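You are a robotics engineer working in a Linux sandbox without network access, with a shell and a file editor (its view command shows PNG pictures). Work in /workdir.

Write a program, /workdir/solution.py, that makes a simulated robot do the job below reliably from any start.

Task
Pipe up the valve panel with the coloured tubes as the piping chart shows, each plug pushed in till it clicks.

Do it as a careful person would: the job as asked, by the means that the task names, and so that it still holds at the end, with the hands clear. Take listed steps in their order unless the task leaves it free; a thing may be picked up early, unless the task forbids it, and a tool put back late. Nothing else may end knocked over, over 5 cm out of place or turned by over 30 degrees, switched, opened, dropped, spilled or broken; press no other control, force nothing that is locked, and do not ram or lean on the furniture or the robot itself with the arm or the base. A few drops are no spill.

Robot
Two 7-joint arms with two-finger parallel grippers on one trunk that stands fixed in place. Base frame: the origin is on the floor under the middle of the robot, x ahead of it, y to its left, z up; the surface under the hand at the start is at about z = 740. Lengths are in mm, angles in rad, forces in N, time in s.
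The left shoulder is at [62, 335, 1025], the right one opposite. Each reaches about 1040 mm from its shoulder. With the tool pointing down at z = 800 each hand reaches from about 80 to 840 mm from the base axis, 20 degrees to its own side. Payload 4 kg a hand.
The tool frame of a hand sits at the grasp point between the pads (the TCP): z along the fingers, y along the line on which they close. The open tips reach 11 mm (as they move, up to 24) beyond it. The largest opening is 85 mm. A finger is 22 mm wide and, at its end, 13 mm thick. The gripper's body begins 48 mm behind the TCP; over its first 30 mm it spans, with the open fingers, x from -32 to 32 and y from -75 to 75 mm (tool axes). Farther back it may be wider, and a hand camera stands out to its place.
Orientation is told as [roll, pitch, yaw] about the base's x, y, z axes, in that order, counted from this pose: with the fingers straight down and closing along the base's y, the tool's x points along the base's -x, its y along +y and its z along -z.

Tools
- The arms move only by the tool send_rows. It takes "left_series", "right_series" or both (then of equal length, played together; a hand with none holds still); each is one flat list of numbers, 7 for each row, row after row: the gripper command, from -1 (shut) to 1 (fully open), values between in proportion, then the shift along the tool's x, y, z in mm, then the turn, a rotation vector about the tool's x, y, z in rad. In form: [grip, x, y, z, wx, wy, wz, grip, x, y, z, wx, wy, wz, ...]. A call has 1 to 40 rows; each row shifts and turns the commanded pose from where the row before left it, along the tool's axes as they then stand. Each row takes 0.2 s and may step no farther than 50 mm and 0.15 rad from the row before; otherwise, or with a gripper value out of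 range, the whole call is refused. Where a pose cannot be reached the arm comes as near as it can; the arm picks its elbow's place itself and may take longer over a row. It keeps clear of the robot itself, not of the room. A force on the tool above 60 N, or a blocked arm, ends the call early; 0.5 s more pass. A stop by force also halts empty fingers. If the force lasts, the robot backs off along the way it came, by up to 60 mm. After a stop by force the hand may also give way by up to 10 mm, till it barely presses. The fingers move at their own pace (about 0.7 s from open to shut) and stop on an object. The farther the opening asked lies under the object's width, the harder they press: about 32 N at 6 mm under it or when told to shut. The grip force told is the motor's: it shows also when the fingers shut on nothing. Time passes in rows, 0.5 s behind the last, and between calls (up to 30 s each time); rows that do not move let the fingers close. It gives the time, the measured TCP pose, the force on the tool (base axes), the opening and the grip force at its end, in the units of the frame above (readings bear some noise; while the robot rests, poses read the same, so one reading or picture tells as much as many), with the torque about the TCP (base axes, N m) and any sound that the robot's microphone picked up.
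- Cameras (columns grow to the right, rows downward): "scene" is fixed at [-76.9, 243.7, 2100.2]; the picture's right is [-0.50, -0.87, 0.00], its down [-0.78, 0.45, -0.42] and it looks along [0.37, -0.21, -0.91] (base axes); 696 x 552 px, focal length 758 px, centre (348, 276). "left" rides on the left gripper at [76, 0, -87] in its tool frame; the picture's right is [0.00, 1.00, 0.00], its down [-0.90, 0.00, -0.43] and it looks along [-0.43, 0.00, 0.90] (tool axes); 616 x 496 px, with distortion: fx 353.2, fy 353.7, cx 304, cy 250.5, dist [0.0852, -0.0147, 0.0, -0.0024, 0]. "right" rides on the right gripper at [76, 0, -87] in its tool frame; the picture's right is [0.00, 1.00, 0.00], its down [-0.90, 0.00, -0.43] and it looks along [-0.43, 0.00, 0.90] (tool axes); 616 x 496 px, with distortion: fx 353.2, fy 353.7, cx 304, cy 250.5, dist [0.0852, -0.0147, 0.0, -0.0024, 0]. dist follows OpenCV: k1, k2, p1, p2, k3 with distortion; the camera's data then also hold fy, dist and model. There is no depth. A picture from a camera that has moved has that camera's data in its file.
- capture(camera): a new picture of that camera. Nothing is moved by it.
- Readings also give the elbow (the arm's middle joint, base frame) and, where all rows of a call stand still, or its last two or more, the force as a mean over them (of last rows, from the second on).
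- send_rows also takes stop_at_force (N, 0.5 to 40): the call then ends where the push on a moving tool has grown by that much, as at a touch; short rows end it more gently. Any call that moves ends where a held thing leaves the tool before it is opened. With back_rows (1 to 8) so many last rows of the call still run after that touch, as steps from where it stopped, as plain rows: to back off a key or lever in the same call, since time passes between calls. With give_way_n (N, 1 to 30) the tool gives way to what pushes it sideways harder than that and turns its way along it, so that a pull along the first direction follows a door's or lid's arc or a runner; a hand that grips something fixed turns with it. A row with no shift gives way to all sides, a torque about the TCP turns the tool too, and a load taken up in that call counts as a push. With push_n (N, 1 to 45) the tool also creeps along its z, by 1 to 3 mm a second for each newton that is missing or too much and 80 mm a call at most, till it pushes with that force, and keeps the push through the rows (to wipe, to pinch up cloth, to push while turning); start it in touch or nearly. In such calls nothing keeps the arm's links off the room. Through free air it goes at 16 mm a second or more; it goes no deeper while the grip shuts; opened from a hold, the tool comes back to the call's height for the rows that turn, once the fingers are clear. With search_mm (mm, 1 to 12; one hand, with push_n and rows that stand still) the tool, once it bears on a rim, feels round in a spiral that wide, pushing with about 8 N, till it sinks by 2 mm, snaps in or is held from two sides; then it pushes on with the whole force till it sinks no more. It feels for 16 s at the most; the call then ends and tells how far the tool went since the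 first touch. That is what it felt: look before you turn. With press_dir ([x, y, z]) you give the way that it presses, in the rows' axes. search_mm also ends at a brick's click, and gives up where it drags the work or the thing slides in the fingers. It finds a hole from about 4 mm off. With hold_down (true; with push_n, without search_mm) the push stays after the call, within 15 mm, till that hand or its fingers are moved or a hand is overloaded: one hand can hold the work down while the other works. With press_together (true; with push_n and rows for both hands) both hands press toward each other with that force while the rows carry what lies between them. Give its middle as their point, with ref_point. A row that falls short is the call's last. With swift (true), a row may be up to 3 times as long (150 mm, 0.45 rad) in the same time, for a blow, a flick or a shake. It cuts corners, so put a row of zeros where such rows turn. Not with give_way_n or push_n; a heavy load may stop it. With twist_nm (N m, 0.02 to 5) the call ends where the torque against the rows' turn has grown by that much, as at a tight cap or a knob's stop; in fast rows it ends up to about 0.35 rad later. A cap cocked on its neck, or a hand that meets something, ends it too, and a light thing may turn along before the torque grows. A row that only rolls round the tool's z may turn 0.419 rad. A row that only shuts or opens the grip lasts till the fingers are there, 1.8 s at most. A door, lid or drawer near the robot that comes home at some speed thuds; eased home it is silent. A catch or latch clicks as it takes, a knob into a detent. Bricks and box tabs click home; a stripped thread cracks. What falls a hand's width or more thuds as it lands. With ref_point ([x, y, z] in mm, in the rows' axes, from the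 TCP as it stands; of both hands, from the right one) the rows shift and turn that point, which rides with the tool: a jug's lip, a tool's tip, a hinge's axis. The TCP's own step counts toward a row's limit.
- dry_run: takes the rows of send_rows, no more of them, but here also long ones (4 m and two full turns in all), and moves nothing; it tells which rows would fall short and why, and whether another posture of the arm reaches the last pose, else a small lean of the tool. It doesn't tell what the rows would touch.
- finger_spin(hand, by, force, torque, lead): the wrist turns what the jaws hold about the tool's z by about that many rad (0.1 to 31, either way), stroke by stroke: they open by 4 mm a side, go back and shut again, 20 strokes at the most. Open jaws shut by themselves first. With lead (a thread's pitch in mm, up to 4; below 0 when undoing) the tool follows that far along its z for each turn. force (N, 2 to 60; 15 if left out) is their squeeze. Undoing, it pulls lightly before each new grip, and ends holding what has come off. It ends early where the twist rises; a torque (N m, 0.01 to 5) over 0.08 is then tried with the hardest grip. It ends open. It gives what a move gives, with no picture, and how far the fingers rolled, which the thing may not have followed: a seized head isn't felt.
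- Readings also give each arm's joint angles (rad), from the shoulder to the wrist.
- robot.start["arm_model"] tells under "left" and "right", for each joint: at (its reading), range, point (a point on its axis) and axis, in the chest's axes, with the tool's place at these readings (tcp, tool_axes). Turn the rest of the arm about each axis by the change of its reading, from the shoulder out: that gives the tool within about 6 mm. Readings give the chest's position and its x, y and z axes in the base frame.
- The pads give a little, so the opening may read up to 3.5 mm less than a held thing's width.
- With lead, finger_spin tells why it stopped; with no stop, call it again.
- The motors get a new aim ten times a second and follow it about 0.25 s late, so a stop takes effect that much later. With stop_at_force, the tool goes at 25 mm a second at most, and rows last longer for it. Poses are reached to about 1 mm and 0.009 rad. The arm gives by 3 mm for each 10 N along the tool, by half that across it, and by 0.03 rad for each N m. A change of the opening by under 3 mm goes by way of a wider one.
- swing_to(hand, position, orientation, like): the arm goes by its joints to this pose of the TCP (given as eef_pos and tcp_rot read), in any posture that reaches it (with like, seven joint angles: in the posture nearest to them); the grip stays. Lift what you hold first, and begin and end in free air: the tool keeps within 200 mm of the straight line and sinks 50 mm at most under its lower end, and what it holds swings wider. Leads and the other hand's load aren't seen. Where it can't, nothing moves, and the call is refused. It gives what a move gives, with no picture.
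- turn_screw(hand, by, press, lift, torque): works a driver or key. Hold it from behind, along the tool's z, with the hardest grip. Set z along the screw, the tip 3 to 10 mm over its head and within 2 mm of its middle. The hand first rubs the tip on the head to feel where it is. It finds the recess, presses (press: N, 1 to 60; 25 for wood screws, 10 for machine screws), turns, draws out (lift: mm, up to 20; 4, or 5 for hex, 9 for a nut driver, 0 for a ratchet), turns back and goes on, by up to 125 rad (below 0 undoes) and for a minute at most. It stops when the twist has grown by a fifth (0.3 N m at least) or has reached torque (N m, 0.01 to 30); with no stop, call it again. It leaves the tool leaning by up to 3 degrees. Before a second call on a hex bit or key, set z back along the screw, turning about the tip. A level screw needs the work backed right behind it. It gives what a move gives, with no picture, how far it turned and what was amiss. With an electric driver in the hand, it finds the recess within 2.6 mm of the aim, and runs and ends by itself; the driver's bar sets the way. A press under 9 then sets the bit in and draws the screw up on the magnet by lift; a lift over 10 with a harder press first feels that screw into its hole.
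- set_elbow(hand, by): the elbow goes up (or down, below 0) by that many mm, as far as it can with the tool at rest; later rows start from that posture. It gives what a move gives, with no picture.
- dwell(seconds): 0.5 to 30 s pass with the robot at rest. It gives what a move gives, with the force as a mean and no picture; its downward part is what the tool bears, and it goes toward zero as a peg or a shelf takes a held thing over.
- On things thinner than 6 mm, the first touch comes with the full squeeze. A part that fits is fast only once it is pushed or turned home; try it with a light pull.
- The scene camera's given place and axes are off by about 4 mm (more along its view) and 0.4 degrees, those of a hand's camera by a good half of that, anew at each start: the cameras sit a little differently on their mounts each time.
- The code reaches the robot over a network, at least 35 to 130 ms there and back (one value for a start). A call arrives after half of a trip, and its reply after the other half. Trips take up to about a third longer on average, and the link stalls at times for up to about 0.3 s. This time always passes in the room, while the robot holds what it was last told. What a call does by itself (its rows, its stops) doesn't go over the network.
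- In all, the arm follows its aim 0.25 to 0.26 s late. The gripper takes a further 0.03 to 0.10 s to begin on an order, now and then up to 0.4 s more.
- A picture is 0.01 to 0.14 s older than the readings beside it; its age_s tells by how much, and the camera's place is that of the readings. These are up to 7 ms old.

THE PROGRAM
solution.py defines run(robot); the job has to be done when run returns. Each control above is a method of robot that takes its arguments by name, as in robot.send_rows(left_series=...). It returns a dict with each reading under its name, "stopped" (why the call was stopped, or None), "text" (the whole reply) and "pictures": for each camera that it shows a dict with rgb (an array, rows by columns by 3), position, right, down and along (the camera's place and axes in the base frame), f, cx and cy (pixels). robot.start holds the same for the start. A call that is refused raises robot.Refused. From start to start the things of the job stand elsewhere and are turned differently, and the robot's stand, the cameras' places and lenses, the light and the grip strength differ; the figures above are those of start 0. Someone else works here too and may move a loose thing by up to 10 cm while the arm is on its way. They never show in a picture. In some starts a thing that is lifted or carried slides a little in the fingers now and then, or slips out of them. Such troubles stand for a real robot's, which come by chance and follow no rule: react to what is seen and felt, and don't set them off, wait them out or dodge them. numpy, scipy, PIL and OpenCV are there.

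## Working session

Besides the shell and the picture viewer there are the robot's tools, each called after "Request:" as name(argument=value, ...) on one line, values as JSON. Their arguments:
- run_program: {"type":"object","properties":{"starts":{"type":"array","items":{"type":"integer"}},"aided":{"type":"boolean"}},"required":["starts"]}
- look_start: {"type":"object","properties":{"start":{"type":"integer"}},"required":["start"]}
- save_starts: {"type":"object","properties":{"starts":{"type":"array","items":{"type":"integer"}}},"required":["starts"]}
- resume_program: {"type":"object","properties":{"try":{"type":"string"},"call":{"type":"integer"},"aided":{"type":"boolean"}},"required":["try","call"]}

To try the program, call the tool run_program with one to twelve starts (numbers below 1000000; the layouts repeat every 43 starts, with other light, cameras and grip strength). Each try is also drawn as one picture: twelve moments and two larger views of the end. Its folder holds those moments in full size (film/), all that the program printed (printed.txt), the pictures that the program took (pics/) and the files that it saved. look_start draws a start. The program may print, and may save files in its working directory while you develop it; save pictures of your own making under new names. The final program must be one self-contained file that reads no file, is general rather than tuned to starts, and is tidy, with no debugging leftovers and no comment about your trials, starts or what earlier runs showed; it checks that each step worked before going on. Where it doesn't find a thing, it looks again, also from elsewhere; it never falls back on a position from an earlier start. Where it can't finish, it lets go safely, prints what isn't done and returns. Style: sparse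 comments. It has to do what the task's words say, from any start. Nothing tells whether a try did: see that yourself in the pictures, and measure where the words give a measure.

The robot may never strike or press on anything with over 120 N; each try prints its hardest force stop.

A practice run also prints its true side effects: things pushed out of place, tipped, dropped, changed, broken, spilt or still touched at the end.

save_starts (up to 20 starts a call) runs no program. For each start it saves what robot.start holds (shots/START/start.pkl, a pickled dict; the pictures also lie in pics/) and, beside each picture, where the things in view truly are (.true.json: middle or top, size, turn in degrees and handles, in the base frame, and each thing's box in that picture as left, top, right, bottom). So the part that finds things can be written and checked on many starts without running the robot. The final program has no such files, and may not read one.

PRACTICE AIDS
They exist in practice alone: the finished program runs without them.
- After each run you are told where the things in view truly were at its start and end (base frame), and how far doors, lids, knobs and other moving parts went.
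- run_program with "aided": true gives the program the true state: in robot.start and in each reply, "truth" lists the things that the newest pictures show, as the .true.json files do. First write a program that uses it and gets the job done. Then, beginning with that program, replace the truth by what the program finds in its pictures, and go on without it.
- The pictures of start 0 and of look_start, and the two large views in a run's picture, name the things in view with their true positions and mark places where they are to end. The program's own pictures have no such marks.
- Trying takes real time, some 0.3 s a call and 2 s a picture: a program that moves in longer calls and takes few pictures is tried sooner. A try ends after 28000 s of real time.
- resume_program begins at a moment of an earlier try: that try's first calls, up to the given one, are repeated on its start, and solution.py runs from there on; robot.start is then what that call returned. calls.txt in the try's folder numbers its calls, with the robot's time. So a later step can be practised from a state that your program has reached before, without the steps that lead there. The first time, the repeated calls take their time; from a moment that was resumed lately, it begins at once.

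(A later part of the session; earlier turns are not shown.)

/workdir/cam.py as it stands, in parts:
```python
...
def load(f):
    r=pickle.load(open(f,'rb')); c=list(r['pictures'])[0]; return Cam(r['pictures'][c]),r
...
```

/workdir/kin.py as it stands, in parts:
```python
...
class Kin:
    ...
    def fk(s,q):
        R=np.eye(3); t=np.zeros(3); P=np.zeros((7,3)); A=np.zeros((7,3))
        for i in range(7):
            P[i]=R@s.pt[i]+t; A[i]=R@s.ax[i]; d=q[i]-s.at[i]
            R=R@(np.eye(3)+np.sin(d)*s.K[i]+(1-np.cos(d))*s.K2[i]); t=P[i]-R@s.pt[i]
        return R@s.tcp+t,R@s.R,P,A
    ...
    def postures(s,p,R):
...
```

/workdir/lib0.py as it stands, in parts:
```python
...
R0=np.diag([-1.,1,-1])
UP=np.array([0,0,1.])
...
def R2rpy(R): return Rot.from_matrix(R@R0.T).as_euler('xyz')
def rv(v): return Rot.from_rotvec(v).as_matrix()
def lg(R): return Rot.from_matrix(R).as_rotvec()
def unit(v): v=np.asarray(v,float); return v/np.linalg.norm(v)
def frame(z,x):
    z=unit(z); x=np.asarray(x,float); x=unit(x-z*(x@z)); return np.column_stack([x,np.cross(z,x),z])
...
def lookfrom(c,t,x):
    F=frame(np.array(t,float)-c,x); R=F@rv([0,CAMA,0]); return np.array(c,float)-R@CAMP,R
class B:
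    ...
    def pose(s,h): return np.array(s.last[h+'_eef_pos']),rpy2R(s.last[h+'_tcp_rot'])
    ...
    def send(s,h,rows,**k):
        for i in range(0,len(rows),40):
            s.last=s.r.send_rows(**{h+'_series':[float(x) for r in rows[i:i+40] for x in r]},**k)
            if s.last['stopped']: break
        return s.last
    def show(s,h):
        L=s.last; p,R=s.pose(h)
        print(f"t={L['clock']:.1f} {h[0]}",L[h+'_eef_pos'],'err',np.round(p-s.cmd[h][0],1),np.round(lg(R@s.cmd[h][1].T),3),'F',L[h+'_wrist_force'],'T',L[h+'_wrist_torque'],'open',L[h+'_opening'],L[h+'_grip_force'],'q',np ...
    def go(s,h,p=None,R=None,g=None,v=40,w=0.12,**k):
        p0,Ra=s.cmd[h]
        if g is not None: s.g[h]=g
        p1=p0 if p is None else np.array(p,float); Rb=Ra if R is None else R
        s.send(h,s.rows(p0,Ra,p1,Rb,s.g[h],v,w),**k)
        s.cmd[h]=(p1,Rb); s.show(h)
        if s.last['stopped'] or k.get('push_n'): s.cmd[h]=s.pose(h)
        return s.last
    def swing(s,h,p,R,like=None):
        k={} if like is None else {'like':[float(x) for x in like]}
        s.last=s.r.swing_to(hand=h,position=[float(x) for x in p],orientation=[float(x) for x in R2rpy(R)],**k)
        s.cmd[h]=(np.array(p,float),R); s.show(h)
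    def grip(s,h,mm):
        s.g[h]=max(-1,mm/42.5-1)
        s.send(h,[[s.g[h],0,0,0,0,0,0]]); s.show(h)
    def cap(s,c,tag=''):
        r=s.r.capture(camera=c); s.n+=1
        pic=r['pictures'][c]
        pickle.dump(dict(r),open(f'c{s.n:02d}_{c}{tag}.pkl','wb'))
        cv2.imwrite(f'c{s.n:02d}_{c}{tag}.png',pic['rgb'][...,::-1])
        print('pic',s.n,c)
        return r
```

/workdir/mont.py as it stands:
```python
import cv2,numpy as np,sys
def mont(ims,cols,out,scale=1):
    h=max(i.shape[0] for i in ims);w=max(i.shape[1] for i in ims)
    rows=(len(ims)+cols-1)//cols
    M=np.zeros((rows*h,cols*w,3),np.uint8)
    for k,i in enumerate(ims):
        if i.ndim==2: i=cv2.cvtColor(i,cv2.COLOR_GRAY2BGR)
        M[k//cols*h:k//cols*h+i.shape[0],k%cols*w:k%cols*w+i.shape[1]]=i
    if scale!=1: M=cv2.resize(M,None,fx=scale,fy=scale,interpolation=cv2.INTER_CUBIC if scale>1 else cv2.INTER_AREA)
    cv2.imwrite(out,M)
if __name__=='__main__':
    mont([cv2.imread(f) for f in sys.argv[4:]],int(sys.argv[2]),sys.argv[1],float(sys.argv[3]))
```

```bash
cd /workdir; python3 - <<'E'
exec(open('lib0.py').read()); exec(open('kin.py').read())
import glob
np.set_printoptions(precision=2,suppress=True,linewidth=150)
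m=pickle.load(open('runs/003_start0/arm_model.pkl','rb'))
K={h:Kin(m[h],np.array([0,0,1025.])) for h in m}
r=pickle.load(open('runs/004_start0/c01_right.pkl','rb')); print(r.keys(), r['text'])
for h,q,p in [('right',[0.168, 0.853, -0.974, 2.281, 1.23, 0.724, 1.079],[269.3, -99.5, 764.6]),('left',[-0.108, 0.958, 0.569, 2.143, -1.131, 1.936, -3.051],[379.8, 200.1, 951.3]),('right',[0.766, 0.429, 0.066, 1.918, 1.082, 0.456, 1.517],[558.3, -62.8, 949.8])]:
    t,Q,P,A=K[h].fk(q); print(t-p,R2rpy(Q))
th=np.radians(45)
for h in K:
  print(h,'pick')
  for az in range(-180,180,45):
    a=np.array([np.cos(np.radians(az)),np.sin(np.radians(az)),0])
    R=frame(a*np.cos(th)-UP*np.sin(th),UP)
    print(az,*K[h].postures(np.array([430,0,765.]),R))
  print(h,'insert')
  for az in range(-90,91,30):
    a=np.array([np.cos(np.radians(az)),np.sin(np.radians(az)),0])
    R=frame(a*np.cos(th)-UP*np.sin(th),-UP)
    print(az,*K[h].postures(np.array([580,0,820.]),R))
E
```

```text
dict_keys(['stopped', 'text', 'taken', 'truth', 'pictures']) taken
[-0.88 -0.11 -0.1 ] [-0. -0.  0.]
[ 1.38  0.73 -0.35] [-0.02  1.47  1.55]
[ 1.44 -0.53  0.47] [ 0.01 -0.7   0.  ]
left pick
-180 [ 0.51  1.29  0.    0.82 -0.36  1.75  2.7 ] [ 0.51  1.29  0.    0.81  2.78 -1.75 -0.44]
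-135 [ 0.32  1.05  0.    1.45 -0.75  1.19  2.53] [ 0.32  1.05  0.    1.45  2.39 -1.19 -0.62]
-90 [ 0.29  0.88 -0.    2.06 -1.66  0.75  2.87] [ 0.29  0.88 -0.    2.06  1.48 -0.75 -0.28]
-45 [ 0.68  0.87  0.    2.41  0.1  -0.93  0.02] [ 0.68  0.87  0.    2.41 -3.05  0.93 -3.13]
0 [ 1.66  1.02  0.75  2.16 -0.72 -0.19 -0.57] [ 1.14  0.87  0.    2.14  1.87  0.74 -2.97]
45 [ 1.15  1.02  0.    1.54  0.83  1.1  -2.53] [ 1.15  1.02  0.    1.54 -2.31 -1.1   0.61]
90 [ 0.98  1.25  0.    0.9   0.41  1.67 -2.65] [ 0.98  1.25  0.    0.9  -2.73 -1.67  0.49]
135 [ 0.74  1.43  0.    0.47  0.03  2.03 -3.1 ] [ 0.74  1.43  0.    0.47 -3.11 -2.03  0.04]
left insert
-90 [ 0.21  0.91 -0.    1.54 -1.12  0.87 -0.94] [ 0.21  0.91 -0.    1.54  2.02 -0.88  2.2 ]
-60 [-0.05  0.89 -0.56  1.89  0.81 -0.18 -3.14] [ 0.33  0.79 -0.    1.91 -1.93  0.52 -0.61]
-30 [ 0.58  0.75 -0.01  2.03 -0.11 -0.43 -3.08] [ 0.58  0.75 -0.    2.03  3.03  0.43  0.06]
0 [ 0.83  0.8   0.    1.86 -1.38 -0.56 -2.45] [0.83 0.8  0.   1.86 1.76 0.56 0.7 ]
30 [0.93 0.94 0.   1.47 1.04 0.95 0.96] [ 0.93  0.94  0.    1.47 -2.1  -0.95 -2.19]
60 [0.9  1.17 0.   0.91 0.72 1.46 0.96] [ 0.9   1.17  0.    0.91 -2.42 -1.46 -2.18]
90
right pick
-180 [ 0.51  1.29  0.    0.82 -0.36  1.75  2.7 ] [ 0.51  1.29  0.    0.81  2.78 -1.75 -0.44]
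-135 [ 0.74  1.43  0.    0.47  0.03  2.03 -3.1 ] [ 0.75  1.43  0.    0.47 -3.11 -2.03  0.04]
-90 [ 0.98  1.25  0.    0.9   0.41  1.67 -2.65] [ 0.98  1.25  0.    0.9  -2.73 -1.67  0.49]
-45 [ 1.15  1.02  0.    1.54  0.83  1.1  -2.53] [ 1.15  1.02  0.    1.54 -2.31 -1.1   0.61]
0 [ 1.66  1.02  0.75  2.16 -0.72 -0.19 -0.57] [ 1.14  0.87  0.    2.14  1.87  0.74 -2.97]
45 [ 0.68  0.87  0.    2.41  0.1  -0.93  0.01] [ 0.68  0.87  0.    2.41 -3.05  0.93 -3.13]
90 [ 0.29  0.88 -0.    2.06 -1.66  0.75  2.87] [ 0.29  0.88 -0.    2.06  1.48 -0.75 -0.28]
135 [ 0.32  1.05  0.    1.45 -0.75  1.19  2.53] [ 0.32  1.05  0.    1.45  2.39 -1.19 -0.62]
right insert
-90
-60 [0.9  1.17 0.   0.91 0.72 1.46 0.96] [ 0.9   1.17  0.    0.91 -2.42 -1.46 -2.18]
-30 [0.93 0.94 0.   1.47 1.04 0.95 0.96] [ 0.93  0.94  0.    1.47 -2.1  -0.95 -2.19]
0 [ 0.83  0.8   0.    1.86 -1.38 -0.56 -2.45] [0.83 0.8  0.   1.86 1.76 0.56 0.7 ]
30 [ 0.58  0.75 -0.01  2.03 -0.11 -0.43 -3.08] [ 0.58  0.75 -0.    2.03  3.03  0.43  0.06]
60 [-0.05  0.89 -0.57  1.89  0.8  -0.18 -3.14] [ 0.33  0.79 -0.    1.91 -1.93  0.52 -0.61]
90 [ 0.21  0.91 -0.    1.55 -1.12  0.87 -0.94] [ 0.21  0.91 -0.    1.54  2.02 -0.88  2.2 ]
```

```bash
cd /workdir; cat > kin.py <<'E'
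def skew(a): return np.array([[0,-a[2],a[1]],[a[2],0,-a[0]],[-a[1],a[0],0]])
def wrap(a): return (a+np.pi)%(2*np.pi)-np.pi
def rz(a):
    c,s,o=np.cos(a),np.sin(a),np.zeros_like(a); return np.moveaxis(np.array([[c,-s,o],[s,c,o],[o,o,o+1]]),(0,1),(-2,-1))
def ry(a):
    c,s,o=np.cos(a),np.sin(a),np.zeros_like(a); return np.moveaxis(np.array([[c,o,s],[o,o+1,o],[-s,o,c]]),(0,1),(-2,-1))
class Kin:
    SW=np.radians(np.arange(-60,61,6.))
    def __init__(s,m,chest):
        s.at=np.array(m['at']); s.lo,s.hi=np.array(m['range']).T
        s.pt=np.array(m['point'])+chest; s.ax=np.array([unit(a) for a in m['axis']])
        s.tcp=np.array(m['tcp'])+chest; s.R=np.array(m['tool_axes']).T
        s.K=[skew(a) for a in s.ax]; s.K2=[k@k for k in s.K]
        t,s.R0,P,A=s.fk(np.zeros(7))
        s.sign=np.sign([A[i,2-i%2] for i in range(7)])
        s.S=np.r_[P[0,:2],P[1,2]]; s.L1=P[3,2]-P[1,2]; s.L2=P[5,2]-P[3,2]; s.L3=t[2]-P[5,2]
    def fk(s,q):
        R=np.eye(3); t=np.zeros(3); P=np.zeros((7,3)); A=np.zeros((7,3))
        for i in range(7):
            P[i]=R@s.pt[i]+t; A[i]=R@s.ax[i]; d=q[i]-s.at[i]
            R=R@(np.eye(3)+np.sin(d)*s.K[i]+(1-np.cos(d))*s.K2[i]); t=P[i]-R@s.pt[i]
        return R@s.tcp+t,R@s.R0 if False else R@s.R,P,A
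    def postures(s,p,R):
        w=p-R[:,2]*s.L3-s.S; d=np.linalg.norm(w); n=len(s.SW)
        c4=(d*d-s.L1**2-s.L2**2)/(2*s.L1*s.L2)
        if abs(c4)>.985: return np.zeros((2*n,7)),np.full(2*n,np.inf)
        u=w/d; v=unit(UP-u*u[2]); al=(d*d+s.L1**2-s.L2**2)/(2*d)
        E=u*al+np.sqrt(s.L1**2-al*al)*(np.outer(np.cos(s.SW),v)+np.outer(np.sin(s.SW),np.cross(u,v)))
        q1=np.arctan2(E[:,1],E[:,0]); q2=np.arccos(E[:,2]/s.L1)
        M=rz(q1)@ry(q2); f=np.einsum('nji,nj->ni',M,w-E)
        q3=np.arctan2(f[:,1],f[:,0]); q4=np.full(n,np.arccos(c4))
        W=np.swapaxes(M@rz(q3)@ry(q4),1,2)@R@s.R0.T
        q5=np.arctan2(W[:,1,2],W[:,0,2]); q6=np.arccos(W[:,2,2].clip(-1,1)); q7=np.arctan2(W[:,2,1],-W[:,2,0])
        Q=wrap(np.vstack([np.c_[q1,q2,q3,q4,q5,q6,q7],np.c_[q1,q2,q3,q4,q5+np.pi,-q6,q7+np.pi]])*s.sign)
        m=np.minimum(Q-s.lo,s.hi-Q).min(1)
        cost=np.tile(s.SW**2,2)+8*np.maximum(0,.4-m)**2+8*np.maximum(0,.35-abs(Q[:,5]))**2
        return Q,np.where(m>.06,cost,np.inf)
    def track(s,poses,q0=None):
        Qs=[];back=[]
        for i,(p,R) in enumerate(poses):
            Q,c=s.postures(p,R)
            if i==0: tot=c if q0 is None else np.where(abs(Q-q0).max(1)<.9,((Q-q0)**2).sum(1),np.inf)
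            else:
                D=Q[:,None]-Qs[-1][None]
                T=np.where(abs(D).max(2)<.9,(D**2).sum(2),np.inf)+tot
                back.append(T.argmin(1)); tot=T.min(1)+c*(1 if i==len(poses)-1 else .2)
            Qs.append(Q)
        k=tot.argmin(); cost=tot[k]
        if not np.isfinite(cost): return None,cost
        path=[Qs[-1][k]]
        for Q,b in zip(Qs[-2::-1],back[::-1]): k=b[k]; path.append(Q[k])
        return path[::-1],cost
def between(a,b,v=60,w=.25):
    dv=lg(a[1].T@b[1]); n=int(max(1,np.ceil(np.linalg.norm(b[0]-a[0])/v),np.ceil(np.linalg.norm(dv)/w)))
    return [(a[0]+(b[0]-a[0])*i/n,a[1]@rv(dv*i/n)) for i in range(1,n+1)]
def leaning(az,tilt):
    "tool pointing to azimuth az, tilt>0: camera under, tilt<0: camera on top; az is the direction opposite the camera"
    return rz(np.array(az))@ry(np.array(-tilt))@R0
E
python3 - <<'E'
exec(open('lib0.py').read()); exec(open('kin.py').read())
np.set_printoptions(precision=2,suppress=True,linewidth=150)
m=pickle.load(open('runs/003_start0/arm_model.pkl','rb'))
K={h:Kin(m[h],np.array([0,0,1025.])) for h in m}
for h in K:
    k=K[h]; print(k.sign,k.S,k.L1,k.L2,k.L3,k.fk(np.zeros(7))[2].T,k.R0)
    Q,c=k.postures(np.array([580,0,820.]),leaning(-.5,.78))
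    for q,cc in list(zip(Q,c))[::5]: t,R,_,_=k.fk(q); print(q,round(cc,2),t,R2rpy(R))
k=K['left']
for a0 in range(-180,180,30):
  row=[]
  for a1 in (-60,-45,-30,-15,0,15,30):
    best=[]
    for wind in(0,1):
        d=wrap(np.radians(a1-a0-180.)); d=d-2*np.pi*np.sign(d)*wind
        n=int(max(8,abs(d)/.2)); 
        poses=[(np.array([440,0,850.])+np.array([200,0,0])*i/n,leaning(np.radians(a0+180.)+d*i/n,-.78+1.56*i/n)) for i in range(n+1)]
        best.append(k.track(poses)[1])
    row.append('%4.1f/%4.1f'%tuple(best))
  print(a0,*row)
E
```

```text
[-1.  1.  1.  1.  1.  1.  1.] [  60.  330. 1025.] 420.72838672602666 314.3522038699666 309.5000202479132 [[  60.     60.06   60.05   59.99   59.98   59.97   60.02]
 [ 330.    335.35  341.74  335.36  329.    328.86  328.64]
 [ 896.6  1025.   1235.36 1445.73 1654.17 1760.08 1927.58]] [[-1. -0.  0.]
 [ 0. -1. -0.]
 [ 0. -0.  1.]]
[-0.12  1.18 -1.21  2.03  2.24  1.04  1.41] 1.1 [574.4    6.82 830.82] [ 0.   -0.78 -0.5 ]
[ 0.12  0.88 -0.71  2.03  2.37  0.66  0.97] 0.27 [574.89   2.95 826.2 ] [ 0.   -0.78 -0.5 ]
[0.6  0.75 0.   2.03 2.97 0.42 0.09] 0.77 [579.54  -0.56 820.03] [ 0.   -0.78 -0.5 ]
[ 1.08  0.88  0.71  2.03 -2.51  0.55 -0.99] 0.27 [584.52  -3.73 813.89] [-0.   -0.78 -0.5 ]
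[ 1.32  1.18  1.21  2.03 -2.26  0.9  -1.54] 1.1 [588.27  -2.88 809.26] [-0.   -0.78 -0.5 ]
[ 0.06  0.93 -0.82  2.03 -0.82 -0.73 -2.07] 0.39 [574.66   3.08 827.72] [-0.   -0.78 -0.5 ]
[ 0.49  0.75 -0.15  2.03 -0.35 -0.44 -2.82] 0.23 [578.19  -0.48 821.42] [-0.   -0.78 -0.5 ]
[ 1.    0.83  0.58  2.03  0.52 -0.49  2.32] 0.18 [583.12  -3.57 814.65] [-0.   -0.78 -0.5 ]
[ 1.29  1.11  1.12  2.03  0.86 -0.82  1.69] 0.89 [587.08  -3.19 809.47] [-0.   -0.78 -0.5 ]
[ 1.  1. -1.  1. -1.  1. -1.] [  60. -330. 1025.] 420.79361675718474 314.32711532449935 309.5000104863059 [[  60.     60.02   60.02   60.04   60.11   60.08   60.06]
 [-330.   -335.42 -341.72 -335.35 -329.01 -328.87 -328.66]
 [ 896.6  1025.   1235.42 1445.79 1654.22 1760.12 1927.52]] [[-1. -0.  0.]
 [ 0. -1. -0.]
 [ 0. -0.  1.]]
[ 1.47  1.26  1.14  1.49 -0.46  0.66  2.04] 1.1 [586.69   3.14 808.75] [-0.   -0.78 -0.5 ]
[1.27 1.02 0.63 1.49 0.42 0.65 1.38] 0.27 [582.27   3.27 813.34] [-0.   -0.78 -0.5 ]
[0.92 0.93 0.   1.49 1.06 0.92 0.96] 0.0 [578.91   0.46 819.72] [-0.   -0.78 -0.5 ]
[ 0.58  1.02 -0.63  1.49  1.46  1.31  0.82] 0.27 [577.21  -3.49 826.11] [-0.   -0.78 -0.5 ]
[ 0.37  1.26 -1.14  1.49  1.8   1.71  0.84] 1.13 [578.67  -7.52 830.77] [-0.   -0.78 -0.5 ]
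[ 1.32  1.06  0.74  1.49 -2.89 -0.62 -1.64] 0.85 [583.54   3.26 812.72] [ 0.   -0.78 -0.5 ]
[ 1.    0.93  0.13  1.49 -2.18 -0.86 -2.13] 0.01 [580.09   1.27 818.81] [ 0.   -0.78 -0.5 ]
[ 0.64  0.99 -0.51  1.49 -1.75 -1.23 -2.31] 0.18 [577.93  -2.47 825.27] [ 0.   -0.78 -0.5 ]
[ 0.4   1.2  -1.05  1.49 -1.41 -1.63 -2.31] 0.89 [578.71  -6.47 830.39] [ 0.   -0.78 -0.5 ]
-180  3.0/ 2.5  2.0/ 2.8  1.7/ 3.0  2.0/ 3.2  2.0/ 2.0  1.5/ inf  1.3/ inf
-150  2.6/ 2.1  1.2/ 2.4  1.2/ 2.5  1.4/ 2.9  1.3/ 2.6  0.8/ 3.8  0.6/ 0.6
-120  2.6/ 2.3  1.3/ 2.5  1.2/ 2.9  1.5/ 2.8  1.3/ 2.8  0.9/ 4.4  0.7/ 6.0
-90  2.6/ 2.4  1.8/ 2.3  1.7/ 2.6  2.0/ 2.3  2.0/ 2.3  1.5/ 3.5  1.3/ 3.4
-60  3.4/ 2.1  2.6/ 2.3  3.3/ 2.8  2.9/ 3.0  3.0/ 3.5  2.4/ 3.9  2.2/ 3.8
-30  2.5/ 3.3  2.9/ 2.9  3.2/ 3.1  3.3/ 2.5  3.5/ 3.4  2.4/ 3.5  2.2/ 3.2
0  1.9/ 2.3  2.1/ 2.8  2.4/ 2.7  1.9/ 2.2  2.1/ 2.5  2.5/ 2.4  1.9/ 2.1
30  1.5/ 3.3  1.7/ 3.3  1.3/ 3.4  1.3/ 3.0  2.3/ 2.7  2.0/ 2.4  2.4/ 1.8
60  1.3/ 2.8  1.5/ 2.7  1.1/ 2.9  1.3/ 2.6  2.3/ 2.3  1.9/ 2.1  1.6/ 2.0
90  1.6/ 2.8  1.8/ 3.2  1.4/ 2.8  1.4/ 2.7  2.5/ 2.4  2.2/ 2.2  1.9/ 2.2
120  inf/ inf  inf/ inf  inf/ inf  inf/ inf  inf/ inf  inf/ inf  inf/ inf
150  inf/ inf  inf/ inf  inf/ inf  inf/ inf  inf/ inf  inf/ inf  inf/ inf
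```

```bash
cd /workdir; cat >> kin.py <<'E'
def hop(b,K,h,poses,q0='now',every=2):
    q=np.array(b.last[h+'_joint angles']) if q0=='now' else None
    path,c=K[h].track([b.cmd[h]]+poses if q is not None else poses,q)
    print('hop cost',c)
    if q is not None: path=path[1:]
    for i,((p,R),qq) in enumerate(zip(poses,path)):
        if i==len(poses)-1 or i%every==every-1: b.swing(h,p,R,qq)
def sweep(p0,az0,t0,p1,az1,t1):
    n=int(max(2,abs(az1-az0)/.25,abs(t1-t0)/.25,np.linalg.norm(p1-p0)/60))
    return [(p0+(p1-p0)*i/n,leaning(az0+(az1-az0)*i/n,t0+(t1-t0)*i/n)) for i in range(1,n+1)]
E
cat lib0.py kin.py > solution.py; cat >> solution.py <<'E'
def run(robot):
    b=B(robot); m=robot.start['arm_model']; K={h:Kin(m[h],np.array([0,0,1025.])) for h in m}
    h='left'
    c=np.array([471,-168,746.5]); a=unit([25,-249,0]); az=np.arctan2(-a[1],-a[0])
    th=np.radians(45); t0=th-np.pi/2
    R=leaning(az,t0)
    corner=c-a*6; corner[2]=740
    p=corner-R@np.array([-11,0,24.])
    b.go('right',[400,-400,1100])
    b.grip(h,28)
    port=np.array([645.8,-40.4,787]); az1=np.radians(-40); Ri=leaning(az1,th)
    inh=R.T@(c+a*20.5-p); pi=port-Ri@inh
    top=np.array([400,-40,1030.])
    poses=[(p+UP*60,R)]+sweep(p+UP*60,az,t0,top,az1,th)+sweep(top,az1,th,pi+UP*40,az1,th)
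    path,cost=K[h].track(poses); print(cost,np.round(path,2))
    b.swing(h,p+UP*150,R,path[0])
    b.go(h,p+UP*12,R)
    b.go(h,p-UP*3,v=3,stop_at_force=2)
    b.go(h,b.cmd[h][0]+UP*1)
    b.grip(h,0); p=b.pose(h)[0]; b.cap(h)
    b.go(h,p+UP*60,v=15)
    inh=R.T@(c+a*20.5-p); print('inh',inh)
    hop(b,K,h,poses[1:])
    pi=port-Ri@inh
    b.cap(h)
    pl,Rl=lookfrom(port+np.array([-150,-220,170.]),port+UP*30,-UP)
    Q,cc=K['right'].postures(pl,Rl)
    b.swing('right',pl,Rl,Q[cc.argmin()]);b.cap('right')
    b.go(h,pi+UP*5,v=10); b.cap('right');b.cap('left')
    for k in range(10):
        b.go(h,b.cmd[h][0]-UP*2.5)
        b.send(h,[[-1,0,0,0,0,0,0]]*3); print(b.last[h+'_mean force'],[l for l in b.last['text'].split('\n') if not l.startswith(('left','right','chest','clock','stopped'))])
        if k in(3,6,9): b.cap('right');b.cap('left')
E
```

```text
(no output)
```

Request:
run_program(starts=[0])

```text
start 0: the program crashed; ended at 36 s after 14 calls; force stops 0; side effects: tube red b is still touched; picture: runs/006_start0/film.png
truly, at the start (base frame, mm): yellow tube middle [308.0, -5.0, 743.0]; yellow plug middle [305.0, 138.0, 746.0], turned -107.0 degrees; yellow plug middle [310.0, -149.0, 746.0], turned -120.0 degrees; yellow tube middle [376.0, 175.0, 743.0]; yellow plug middle [415.0, 313.0, 746.0], turned -68.0 degrees; yellow plug middle [337.0, 36.0, 746.0], turned -116.0 degrees; blue tube middle [370.0, 40.0, 743.0]; blue plug middle [365.0, 184.0, 747.0], turned -87.0 degrees; blue plug middle [373.0, -103.0, 746.0], turned -10.0 degrees; blue tube middle [411.0, 74.0, 743.0]; blue plug middle [407.0, 217.0, 746.0], turned -130.0 degrees; blue plug middle [415.0, -70.0, 746.0], turned -67.0 degrees; red tube middle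 [456.0, -26.0, 743.0]; red plug middle [442.0, 117.0, 746.0], turned 20.0 degrees; red plug middle [471.0, -168.0, 746.0], turned -178.0 degrees; red tube middle [467.0, 122.0, 743.0]
truly, at the end (base frame, mm): yellow tube middle [308.0, -5.0, 743.0]; yellow plug middle [310.0, -149.0, 746.0], turned -120.0 degrees; yellow tube middle [376.0, 175.0, 743.0]; blue tube middle [370.0, 40.0, 743.0]; blue plug middle [365.0, 184.0, 747.0], turned -87.0 degrees; blue plug middle [373.0, -103.0, 746.0], turned -10.0 degrees; blue tube middle [411.0, 74.0, 743.0]; blue plug middle [407.0, 217.0, 746.0], turned -130.0 degrees; blue plug middle [415.0, -70.0, 746.0], turned -67.0 degrees; red tube middle [465.0, -71.0, 932.0]; red plug middle [479.0, -74.0, 793.0], turned 177.0 degrees; red plug middle [423.0, -60.0, 989.0], turned 155.0 degrees; red tube middle [467.0, 121.0, 743.0]; red plug middle [455.0, 264.0, 746.0], turned 81.0 degrees; red plug middle [487.0, -21.0, 746.0], turned 170.0 degrees; valve panel middle [592.0, 43.0, 763.0], turned -89.0 degrees
 in row 5 (left hand): the force on the tool changed by as much as was asked; the commanded pose now lies on the row's line, as far along as the tool got []
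t=22.7 l [469.0, -152.8, 765.5] err [-0.7  0.8 -0.8] [0.001 0.    0.003] F [-0.1, 0.0, 0.2] T [-0.02, 0.04, 0.0] open 27.4 0.1 q [0.72, 0.95, 0.18, 1.78, -1.84, 0.71, 2.49]  []
t=23.7 l [469.5, -152.8, 765.9] err [-0.2  0.8 -0.4] [ 0.    -0.001 -0.004] F [0.6, -0.6, 0.8] T [-0.02, -0.01, 0.0] open 15.0 31.8 q [0.71, 0.95, 0.18, 1.78, -1.82, 0.72, 2.49]  []
pic 1 left
t=25.2 l [468.9, -151.8, 825.2] err [-0.6  1.  -0.7] [ 0.002  0.    -0.009] F [-0.5, 0.8, 0.6] T [-0.01, 0.0, 0.02] open 15.0 31.6 q [0.72, 0.82, 0.19, 1.79, -1.66, 0.7, 2.31]  []
inh [1.15780333e+01 2.59738316e-02 3.90137764e+01]
hop cost 3.002432407413554
t=28.4 l [454.4, -128.9, 870.7] err [ 0.4 -1.1  0.3] [0.004 0.005 0.003] F [0.3, 0.7, 0.6] T [-0.02, -0.04, 0.0] open 15.0 31.5 q [0.88, 0.81, 0.43, 1.37, -0.85, 1.11, 1.85]  []
t=31.1 l [439.0, -101.5, 916.8] err [0.4 1.2 0.8] [ 0.002  0.002 -0.003] F [0.2, 0.3, 0.3] T [0.0, 0.02, 0.0] open 15.0 32.1 q [0.86, 0.74, 0.11, 1.19, -0.17, 1.24, 1.81]  []
t=33.2 l [423.4, -78.3, 961.8] err [ 0.2 -0.7  0.2] [-0.005 -0.003  0.002] F [-0.5, 0.5, -1.5] T [-0.02, 0.01, 0.01] open 15.0 31.4 q [0.96, 0.53, -0.03, 1.45, 0.28, 1.04, 1.94]  []
t=35.5 l [408.3, -53.0, 1007.7] err [ 0.6 -0.5  0.5] [-0.001 -0.003 -0.003] F [-0.9, 0.1, -1.0] T [-0.03, 0.04, 0.0] open 15.0 31.6 q [1.0, 0.24, -0.03, 1.92, 0.66, 0.56, 2.06]  []
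Traceback (most recent call last):
  File "solution.py", line 148, in run
    hop(b,K,h,poses[1:])
    ~~~^^^^^^^^^^^^^^^^^
  File "solution.py", line 122, in hop
    if i==len(poses)-1 or i%every==every-1: b.swing(h,p,R,qq)
                                            ~~~~~~~^^^^^^^^^^
  File "solution.py", line 46, in swing
    s.last=s.r.swing_to(hand=h,position=[float(x) for x in p],orientation=[float(x) for x in R2rpy(R)],**k)
           ~~~~~~~~~~~~^^^^^^^^^^^^^^^^^^^^^^^^^^^^^^^^^^^^^^^^^^^^^^^^^^^^^^^^^^^^^^^^^^^^^^^^^^^^^^^^^^^^
Refused: it found no way there; nothing moved
```

```bash
cd /workdir/runs/006_start0; head -30 printed.txt | cut -c1-250; cat calls.txt
```

```text
t=2.8 r [399.9, -399.4, 1101.0] err [-0.1  0.6  1. ] [ 0.005 -0.003  0.002] F [-0.2, 0.4, -0.4] T [-0.07, -0.03, 0.01] open 85.4 0.1 q [-1.21, 0.26, -1.28, 1.57, 0.25, 1.49, 3.07]  []
t=4.2 l [502.7, 375.0, 1005.4] err [0. 0. 0.] [0. 0. 0.] F [0.7, 0.7, -0.4] T [-0.02, 0.01, -0.05] open 27.4 0.0 q [0.35, 0.4, 0.66, 1.56, -0.25, 1.26, -2.8]  []
3.0324295736226445 [[ 0.69  0.82  0.14  1.78 -1.66  0.66  2.31]
 [ 0.77  0.81  0.29  1.56 -1.11  0.87  1.93]
 [ 0.8   0.8   0.29  1.36 -0.75  1.05  1.79]
 [ 0.86  0.8   0.28  1.22 -0.5   1.2   1.8 ]
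 [ 0.88  0.75  0.15  1.19 -0.2   1.23  1.82]
 [ 0.89  0.66  0.    1.27  0.09  1.18  1.86]
 [ 0.97  0.54  0.    1.45  0.26  1.04  1.96]
 [ 1.02  0.39  0.    1.68  0.45  0.83  2.03]
 [ 1.03  0.23  0.    1.92  0.65  0.56  2.07]
 [ 0.93  0.1   0.    2.14  0.9   0.21  2.09]
 [ 1.07  0.26  0.36  2.12  1.29 -0.05  1.77]
 [ 1.01  0.45  0.47  2.05  1.07 -0.25  2.02]
 [ 0.83  0.6   0.37  1.95  1.   -0.32  2.15]
 [ 0.7   0.75  0.31  1.81  1.02 -0.36  2.16]]
t=18.7 l [469.0, -153.8, 914.4] err [-0.5 -0.9 -0.3] [-0.001  0.003  0.005] F [-0.6, 1.3, -0.3] T [-0.03, 0.0, -0.01] open 27.4 0.0 q [0.76, 0.65, 0.24, 1.75, -1.4, 0.72, 1.98]  []
t=20.1 l [468.5, -152.9, 776.0] err [-1.  -0.  -0.7] [-0.004  0.002  0.005] F [0.4, -0.4, -0.5] T [0.01, 0.02, 0.04] open 27.4 0.0 q [0.72, 0.92, 0.18, 1.78, -1.81, 0.71, 2.46]  []
t=21.9 l [469.7, -153.6, 765.3] err [ 0.2 -0.7  3.6] [-0.002  0.003  0.002] F [-0.8, 0.5, -0.3] T [0.01, -0.02, 0.01] open 27.4 0.1 q [0.72, 0.95, 0.18, 1.78, -1.84, 0.71, 2.5] stopped in row 5 (left hand): the force on the tool changed by as much as
t=22.7 l [469.0, -152.8, 765.5] err [-0.7  0.8 -0.8] [0.001 0.    0.003] F [-0.1, 0.0, 0.2] T [-0.02, 0.04, 0.0] open 27.4 0.1 q [0.72, 0.95, 0.18, 1.78, -1.84, 0.71, 2.49]  []
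t=23.7 l [469.5, -152.8, 765.9] err [-0.2  0.8 -0.4] [ 0.    -0.001 -0.004] F [0.6, -0.6, 0.8] T [-0.02, -0.01, 0.0] open 15.0 31.8 q [0.71, 0.95, 0.18, 1.78, -1.82, 0.72, 2.49]  []
pic 1 left
t=25.2 l [468.9, -151.8, 825.2] err [-0.6  1.  -0.7] [ 0.002  0.    -0.009] F [-0.5, 0.8, 0.6] T [-0.01, 0.0, 0.02] open 15.0 31.6 q [0.72, 0.82, 0.19, 1.79, -1.66, 0.7, 2.31]  []
inh [1.15780333e+01 2.59738316e-02 3.90137764e+01]
hop cost 3.002432407413554
t=28.4 l [454.4, -128.9, 870.7] err [ 0.4 -1.1  0.3] [0.004 0.005 0.003] F [0.3, 0.7, 0.6] T [-0.02, -0.04, 0.0] open 15.0 31.5 q [0.88, 0.81, 0.43, 1.37, -0.85, 1.11, 1.85]  []
t=31.1 l [439.0, -101.5, 916.8] err [0.4 1.2 0.8] [ 0.002  0.002 -0.003] F [0.2, 0.3, 0.3] T [0.0, 0.02, 0.0] open 15.0 32.1 q [0.86, 0.74, 0.11, 1.19, -0.17, 1.24, 1.81]  []
t=33.2 l [423.4, -78.3, 961.8] err [ 0.2 -0.7  0.2] [-0.005 -0.003  0.002] F [-0.5, 0.5, -1.5] T [-0.02, 0.01, 0.01] open 15.0 31.4 q [0.96, 0.53, -0.03, 1.45, 0.28, 1.04, 1.94]  []
t=35.5 l [408.3, -53.0, 1007.7] err [ 0.6 -0.5  0.5] [-0.001 -0.003 -0.003] F [-0.9, 0.1, -1.0] T [-0.03, 0.04, 0.0] open 15.0 31.6 q [1.0, 0.24, -0.03, 1.92, 0.66, 0.56, 2.06]  []
Traceback (most recent call last):
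1 2.8 s send_rows
2 4.2 s send_rows
3 18.7 s swing_to
4 20.1 s send_rows
5 21.9 s send_rows
6 22.7 s send_rows
7 23.7 s send_rows
8 23.8 s capture
9 25.2 s send_rows
10 28.4 s swing_to
11 31.1 s swing_to
12 33.2 s swing_to
13 35.5 s swing_to
```

View /workdir/runs/006_start0/film.png

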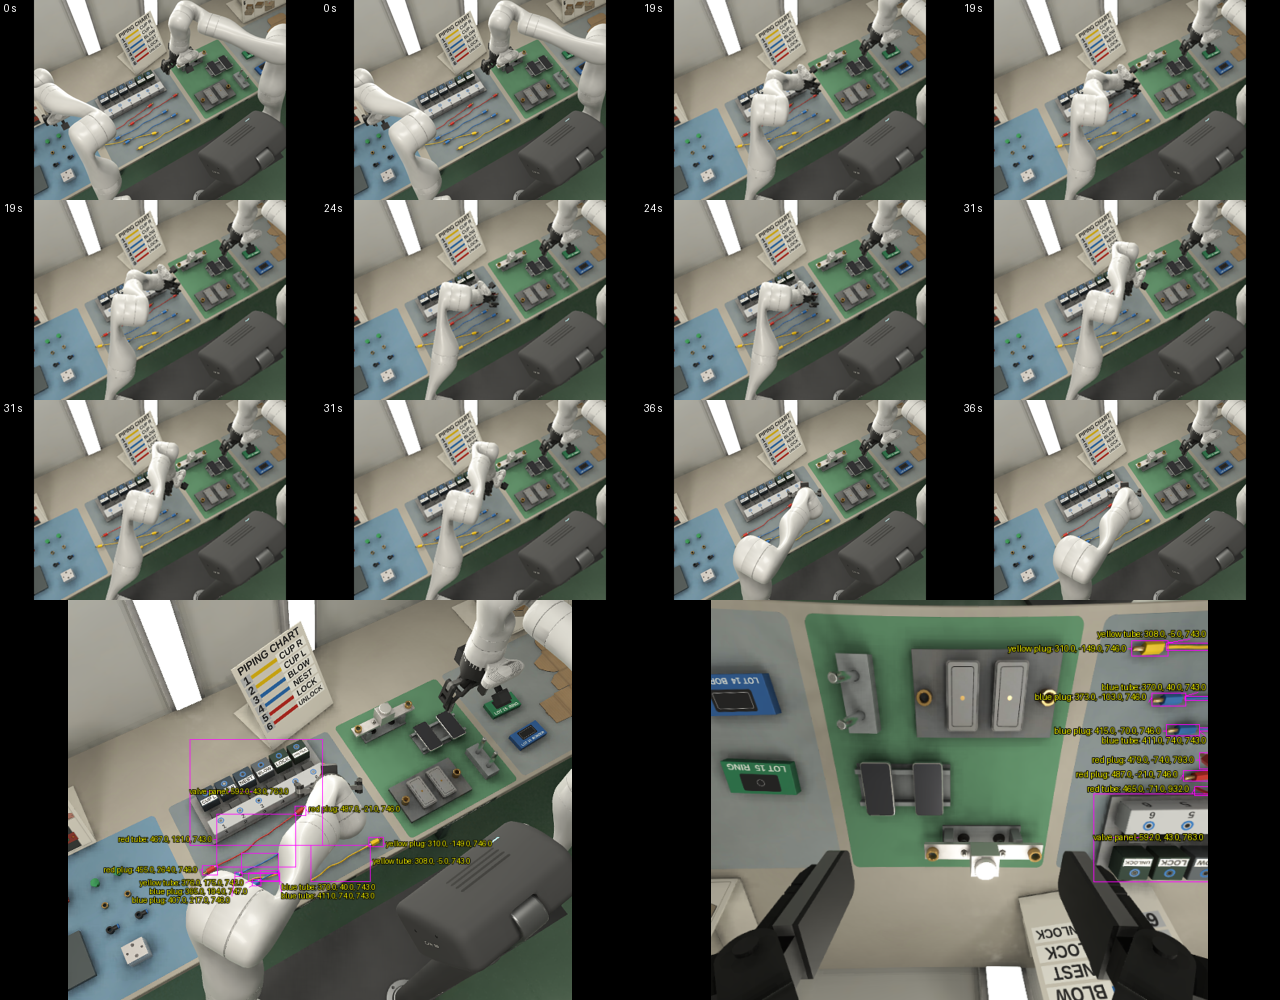

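```bash
cd /workdir; cat >> kin.py <<'E'
def follow(b,h,poses,v=40,w=.12,dry=False):
    rows=[];cur=b.cmd[h]
    for P in poses: rows+=b.rows(*cur,*P,b.g[h],v,w); cur=P
    if dry:
        rows=[];cur=b.cmd[h]
        for P in poses: rows+=b.rows(*cur,*P,b.g[h],1e3,3); cur=P
        r=b.r.dry_run(**{h+'_series':[float(x) for r in rows for x in r]}); print('DRY',{k:v for k,v in r.items()}); return
    b.send(h,rows); b.cmd[h]=cur; b.show(h)
E
python3 - <<'E'
s=open('solution.py').read(); run=s[s.index('def run(robot)'):]
run=run.replace("hop(b,K,h,poses[1:])","follow(b,h,poses[1:],dry=True); follow(b,h,poses[1:10]); follow(b,h,poses[10:])")
open('solution.py','w').write(open('lib0.py').read()+open('kin.py').read()+run)
E
```

```text
(no output)
```

Request:
run_program(starts=[0], aided=true)

```text
start 0: the program ran to its end; ended at 71 s after 44 calls; force stops 0; side effects: tube red b is still touched; picture: runs/007_start0/film.png
truly, at the start (base frame, mm): yellow tube middle [308.0, -5.0, 743.0]; yellow plug middle [305.0, 138.0, 746.0], turned -107.0 degrees; yellow plug middle [310.0, -149.0, 746.0], turned -120.0 degrees; yellow tube middle [376.0, 175.0, 743.0]; yellow plug middle [415.0, 313.0, 746.0], turned -68.0 degrees; yellow plug middle [337.0, 36.0, 746.0], turned -116.0 degrees; blue tube middle [370.0, 40.0, 743.0]; blue plug middle [365.0, 184.0, 747.0], turned -87.0 degrees; blue plug middle [373.0, -103.0, 746.0], turned -10.0 degrees; blue tube middle [411.0, 74.0, 743.0]; blue plug middle [407.0, 217.0, 746.0], turned -130.0 degrees; blue plug middle [415.0, -70.0, 746.0], turned -67.0 degrees; red tube middle [456.0, -26.0, 743.0]; red plug middle [442.0, 117.0, 746.0], turned 20.0 degrees; red plug middle [471.0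, -168.0, 746.0], turned -178.0 degrees; red tube middle [467.0, 122.0, 743.0]
truly, at the end (base frame, mm): yellow tube middle [308.0, -5.0, 743.0]; yellow plug middle [305.0, 138.0, 746.0], turned -107.0 degrees; yellow plug middle [310.0, -149.0, 746.0], turned -120.0 degrees; yellow tube middle [376.0, 175.0, 743.0]; yellow plug middle [415.0, 313.0, 746.0], turned -68.0 degrees; yellow plug middle [337.0, 36.0, 746.0], turned -116.0 degrees; blue tube middle [370.0, 40.0, 743.0]; blue plug middle [365.0, 184.0, 747.0], turned -87.0 degrees; blue plug middle [373.0, -103.0, 746.0], turned -10.0 degrees; blue tube middle [411.0, 74.0, 743.0]; blue plug middle [407.0, 217.0, 746.0], turned -130.0 degrees; blue plug middle [415.0, -70.0, 746.0], turned -67.0 degrees; red tube middle [615.0, -97.0, 813.0]; red plug middle [512.0, -89.0, 761.0], turned 31.0 degrees; red plug middle [647.0, -41.0, 797.0], turned 141.0 degrees; red tube middle [468.0, 122.0, 743.0]
t=47.8 r [559.0, -166.2, 931.9] err [-0.4  0.9 -1. ] [ 0.002 -0.002 -0.001] F [-0.1, 0.1, -0.7] T [0.03, -0.03, 0.04] open 85.4 0.0 q [0.01, 0.43, -0.01, 1.94, -1.01, 0.6, -1.38]  []
pic 3 right
t=49.4 l [631.8, -28.5, 828.4] err [0.2 0.1 1. ] [-0.002  0.005 -0.001] F [-0.8, 0.1, -0.9] T [-0.04, 0.03, 0.0] open 14.9 31.6 q [0.53, 0.8, 0.06, 1.82, 0.64, -0.3, 2.64]  []
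pic 4 right
pic 5 left
t=50.6 l [632.0, -29.4, 825.9] err [ 0.4 -0.8  1. ] [-0.002  0.005 -0.001] F [0.6, -1.1, -0.3] T [-0.01, -0.01, 0.02] open 14.9 31.8 q [0.53, 0.8, 0.06, 1.82, 0.64, -0.31, 2.64]  []
[0.19, 0.17, -0.19] []
t=52.6 l [631.9, -27.9, 823.0] err [0.3 0.7 0.6] [-0.002  0.005 -0.001] F [-1.0, -0.3, -0.4] T [-0.06, 0.0, 0.01] open 14.9 31.9 q [0.54, 0.81, 0.07, 1.82, 0.63, -0.32, 2.65]  []
[-0.22, 0.11, -0.02] []
t=54.6 l [633.3, -28.2, 820.0] err [1.7 0.4 0.1] [-0.002  0.005 -0.001] F [-0.1, 0.2, -0.1] T [0.01, -0.03, -0.01] open 14.9 31.8 q [0.54, 0.81, 0.08, 1.82, 0.63, -0.32, 2.65]  []
[-0.43, 0.42, 0.38] []
t=56.6 l [632.7, -28.7, 818.6] err [ 1.1 -0.1  1.2] [-0.002  0.005 -0.001] F [-1.6, 0.7, 2.2] T [0.01, 0.01, 0.01] open 14.9 31.9 q [0.54, 0.82, 0.08, 1.82, 0.62, -0.33, 2.65]  []
[-0.59, 0.44, 1.45] []
pic 6 right
pic 7 left
t=58.9 l [632.0, -28.2, 816.8] err [0.4 0.4 1.9] [-0.004  0.002  0.002] F [-1.4, 1.6, 3.8] T [-0.02, 0.03, -0.04] open 14.9 32.2 q [0.55, 0.82, 0.09, 1.82, 0.62, -0.34, 2.65]  []
[-1.49, 1.18, 3.33] []
t=60.9 l [632.2, -28.6, 815.1] err [ 0.6 -0.   2.7] [-0.004  0.002  0.002] F [-3.7, 1.3, 3.9] T [0.02, 0.04, 0.02] open 14.9 31.7 q [0.55, 0.83, 0.09, 1.82, 0.62, -0.34, 2.65]  []
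[-3.22, 2.03, 4.16] []
t=62.9 l [632.3, -28.7, 814.8] err [ 0.7 -0.1  4.9] [-0.005 -0.001  0.002] F [-3.2, 2.3, 4.3] T [-0.06, 0.01, -0.02] open 14.9 32.0 q [0.55, 0.83, 0.09, 1.82, 0.61, -0.35, 2.66]  []
[-2.52, 1.45, 5.5] []
pic 8 right
pic 9 left
t=65.2 l [633.0, -28.1, 812.1] err [1.4 0.5 4.7] [-0.006 -0.002  0.002] F [-3.5, 2.3, 7.8] T [0.01, 0.04, -0.02] open 14.9 31.4 q [0.55, 0.83, 0.1, 1.82, 0.61, -0.36, 2.66]  []
[-3.85, 2.19, 7.9] []
t=67.2 l [633.3, -29.2, 813.5] err [ 1.7 -0.6  8.6] [-0.009 -0.005  0.002] F [-4.2, 2.8, 10.6] T [-0.06, -0.01, -0.01] open 14.9 31.6 q [0.56, 0.83, 0.1, 1.82, 0.61, -0.36, 2.66]  []
[-4.52, 2.72, 9.79] []
t=69.2 l [633.4, -29.3, 813.0] err [ 1.8 -0.7 10.6] [-0.014 -0.008 -0.002] F [-4.1, 2.8, 12.2] T [-0.07, -0.05, -0.04] open 14.9 31.9 q [0.56, 0.83, 0.11, 1.83, 0.6, -0.38, 2.66]  []
[-4.58, 3.11, 11.85] []
pic 10 right
pic 11 left
```

```bash
cd /workdir/runs/007_start0; grep -A3 DRY printed.txt | cut -c1-900; python3 - <<'E'
import sys; sys.path.insert(0,'/workdir')
import cv2
from mont import mont
R=[cv2.resize(cv2.imread(f'c{n:02d}_right.png')[130:290,200:400],None,fx=3,fy=3,interpolation=cv2.INTER_CUBIC) for n in(4,6,8,10)]
mont(R+[cv2.imread('c02_left.png'),cv2.imread('c05_left.png'),cv2.imread('c11_left.png'),cv2.imread('c10_right.png')],4,'../../v/a.png',.85)
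E
```

```text
DRY {'stopped': None, 'text': 'every row is in reach', 'every row is in reach': '', 'truth': [{'name': 'yellow tube', 'centre': [308.0, -5.0, 743.0], 'corners': [[306.0, 120.0, 746.0], [310.0, -130.0, 746.0], [310.0, -130.0, 746.0], [306.0, 120.0, 746.0]], 'top_z': 747.0}, {'name': 'yellow plug', 'centre': [305.0, 138.0, 746.0], 'size': [13.0, 15.0, 41.0], 'yaw': -107.0, 'tilt': 90, 'foot_top_z': [740.0, 753.0]}, {'name': 'yellow plug', 'centre': [310.0, -149.0, 746.0], 'size': [13.0, 15.0, 41.0], 'yaw': -120.0, 'tilt': 90, 'foot_top_z': [740.0, 753.0]}, {'name': 'yellow tube', 'centre': [376.0, 175.0, 743.0], 'corners': [[342.0, 54.0, 746.0], [342.0, 54.0, 746.0], [410.0, 295.0, 746.0], [410.0, 295.0, 746.0]], 'top_z': 747.0}, {'name': 'yellow plug', 'centre': [337.0, 36.0, 746.0], 'size': [13.0, 15.0, 41.0], 'yaw': -116.0, 'tilt': 90, 'foot_top_z': [740.0, 753.0]}, {'name': 'blue tube'
t=31.6 l [400.9, -39.5, 1029.9] err [ 0.9  0.5 -0.1] [-0.002  0.003  0.004] F [0.9, 0.3, -0.5] T [-0.02, 0.02, -0.02] open 14.9 32.2 q [1.51, 0.09, 0.65, 2.16, 0.51, 0.15, 2.48]  []
t=34.1 l [634.2, -29.7, 863.2] err [ 2.4 -1.   0.5] [-0.004  0.003 -0.001] F [-0.3, -0.5, 0.3] T [0.09, 0.04, 0.03] open 14.9 31.9 q [0.46, 0.73, -0.04, 1.8, 0.7, -0.2, 2.62]  []
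pic 2 left
```

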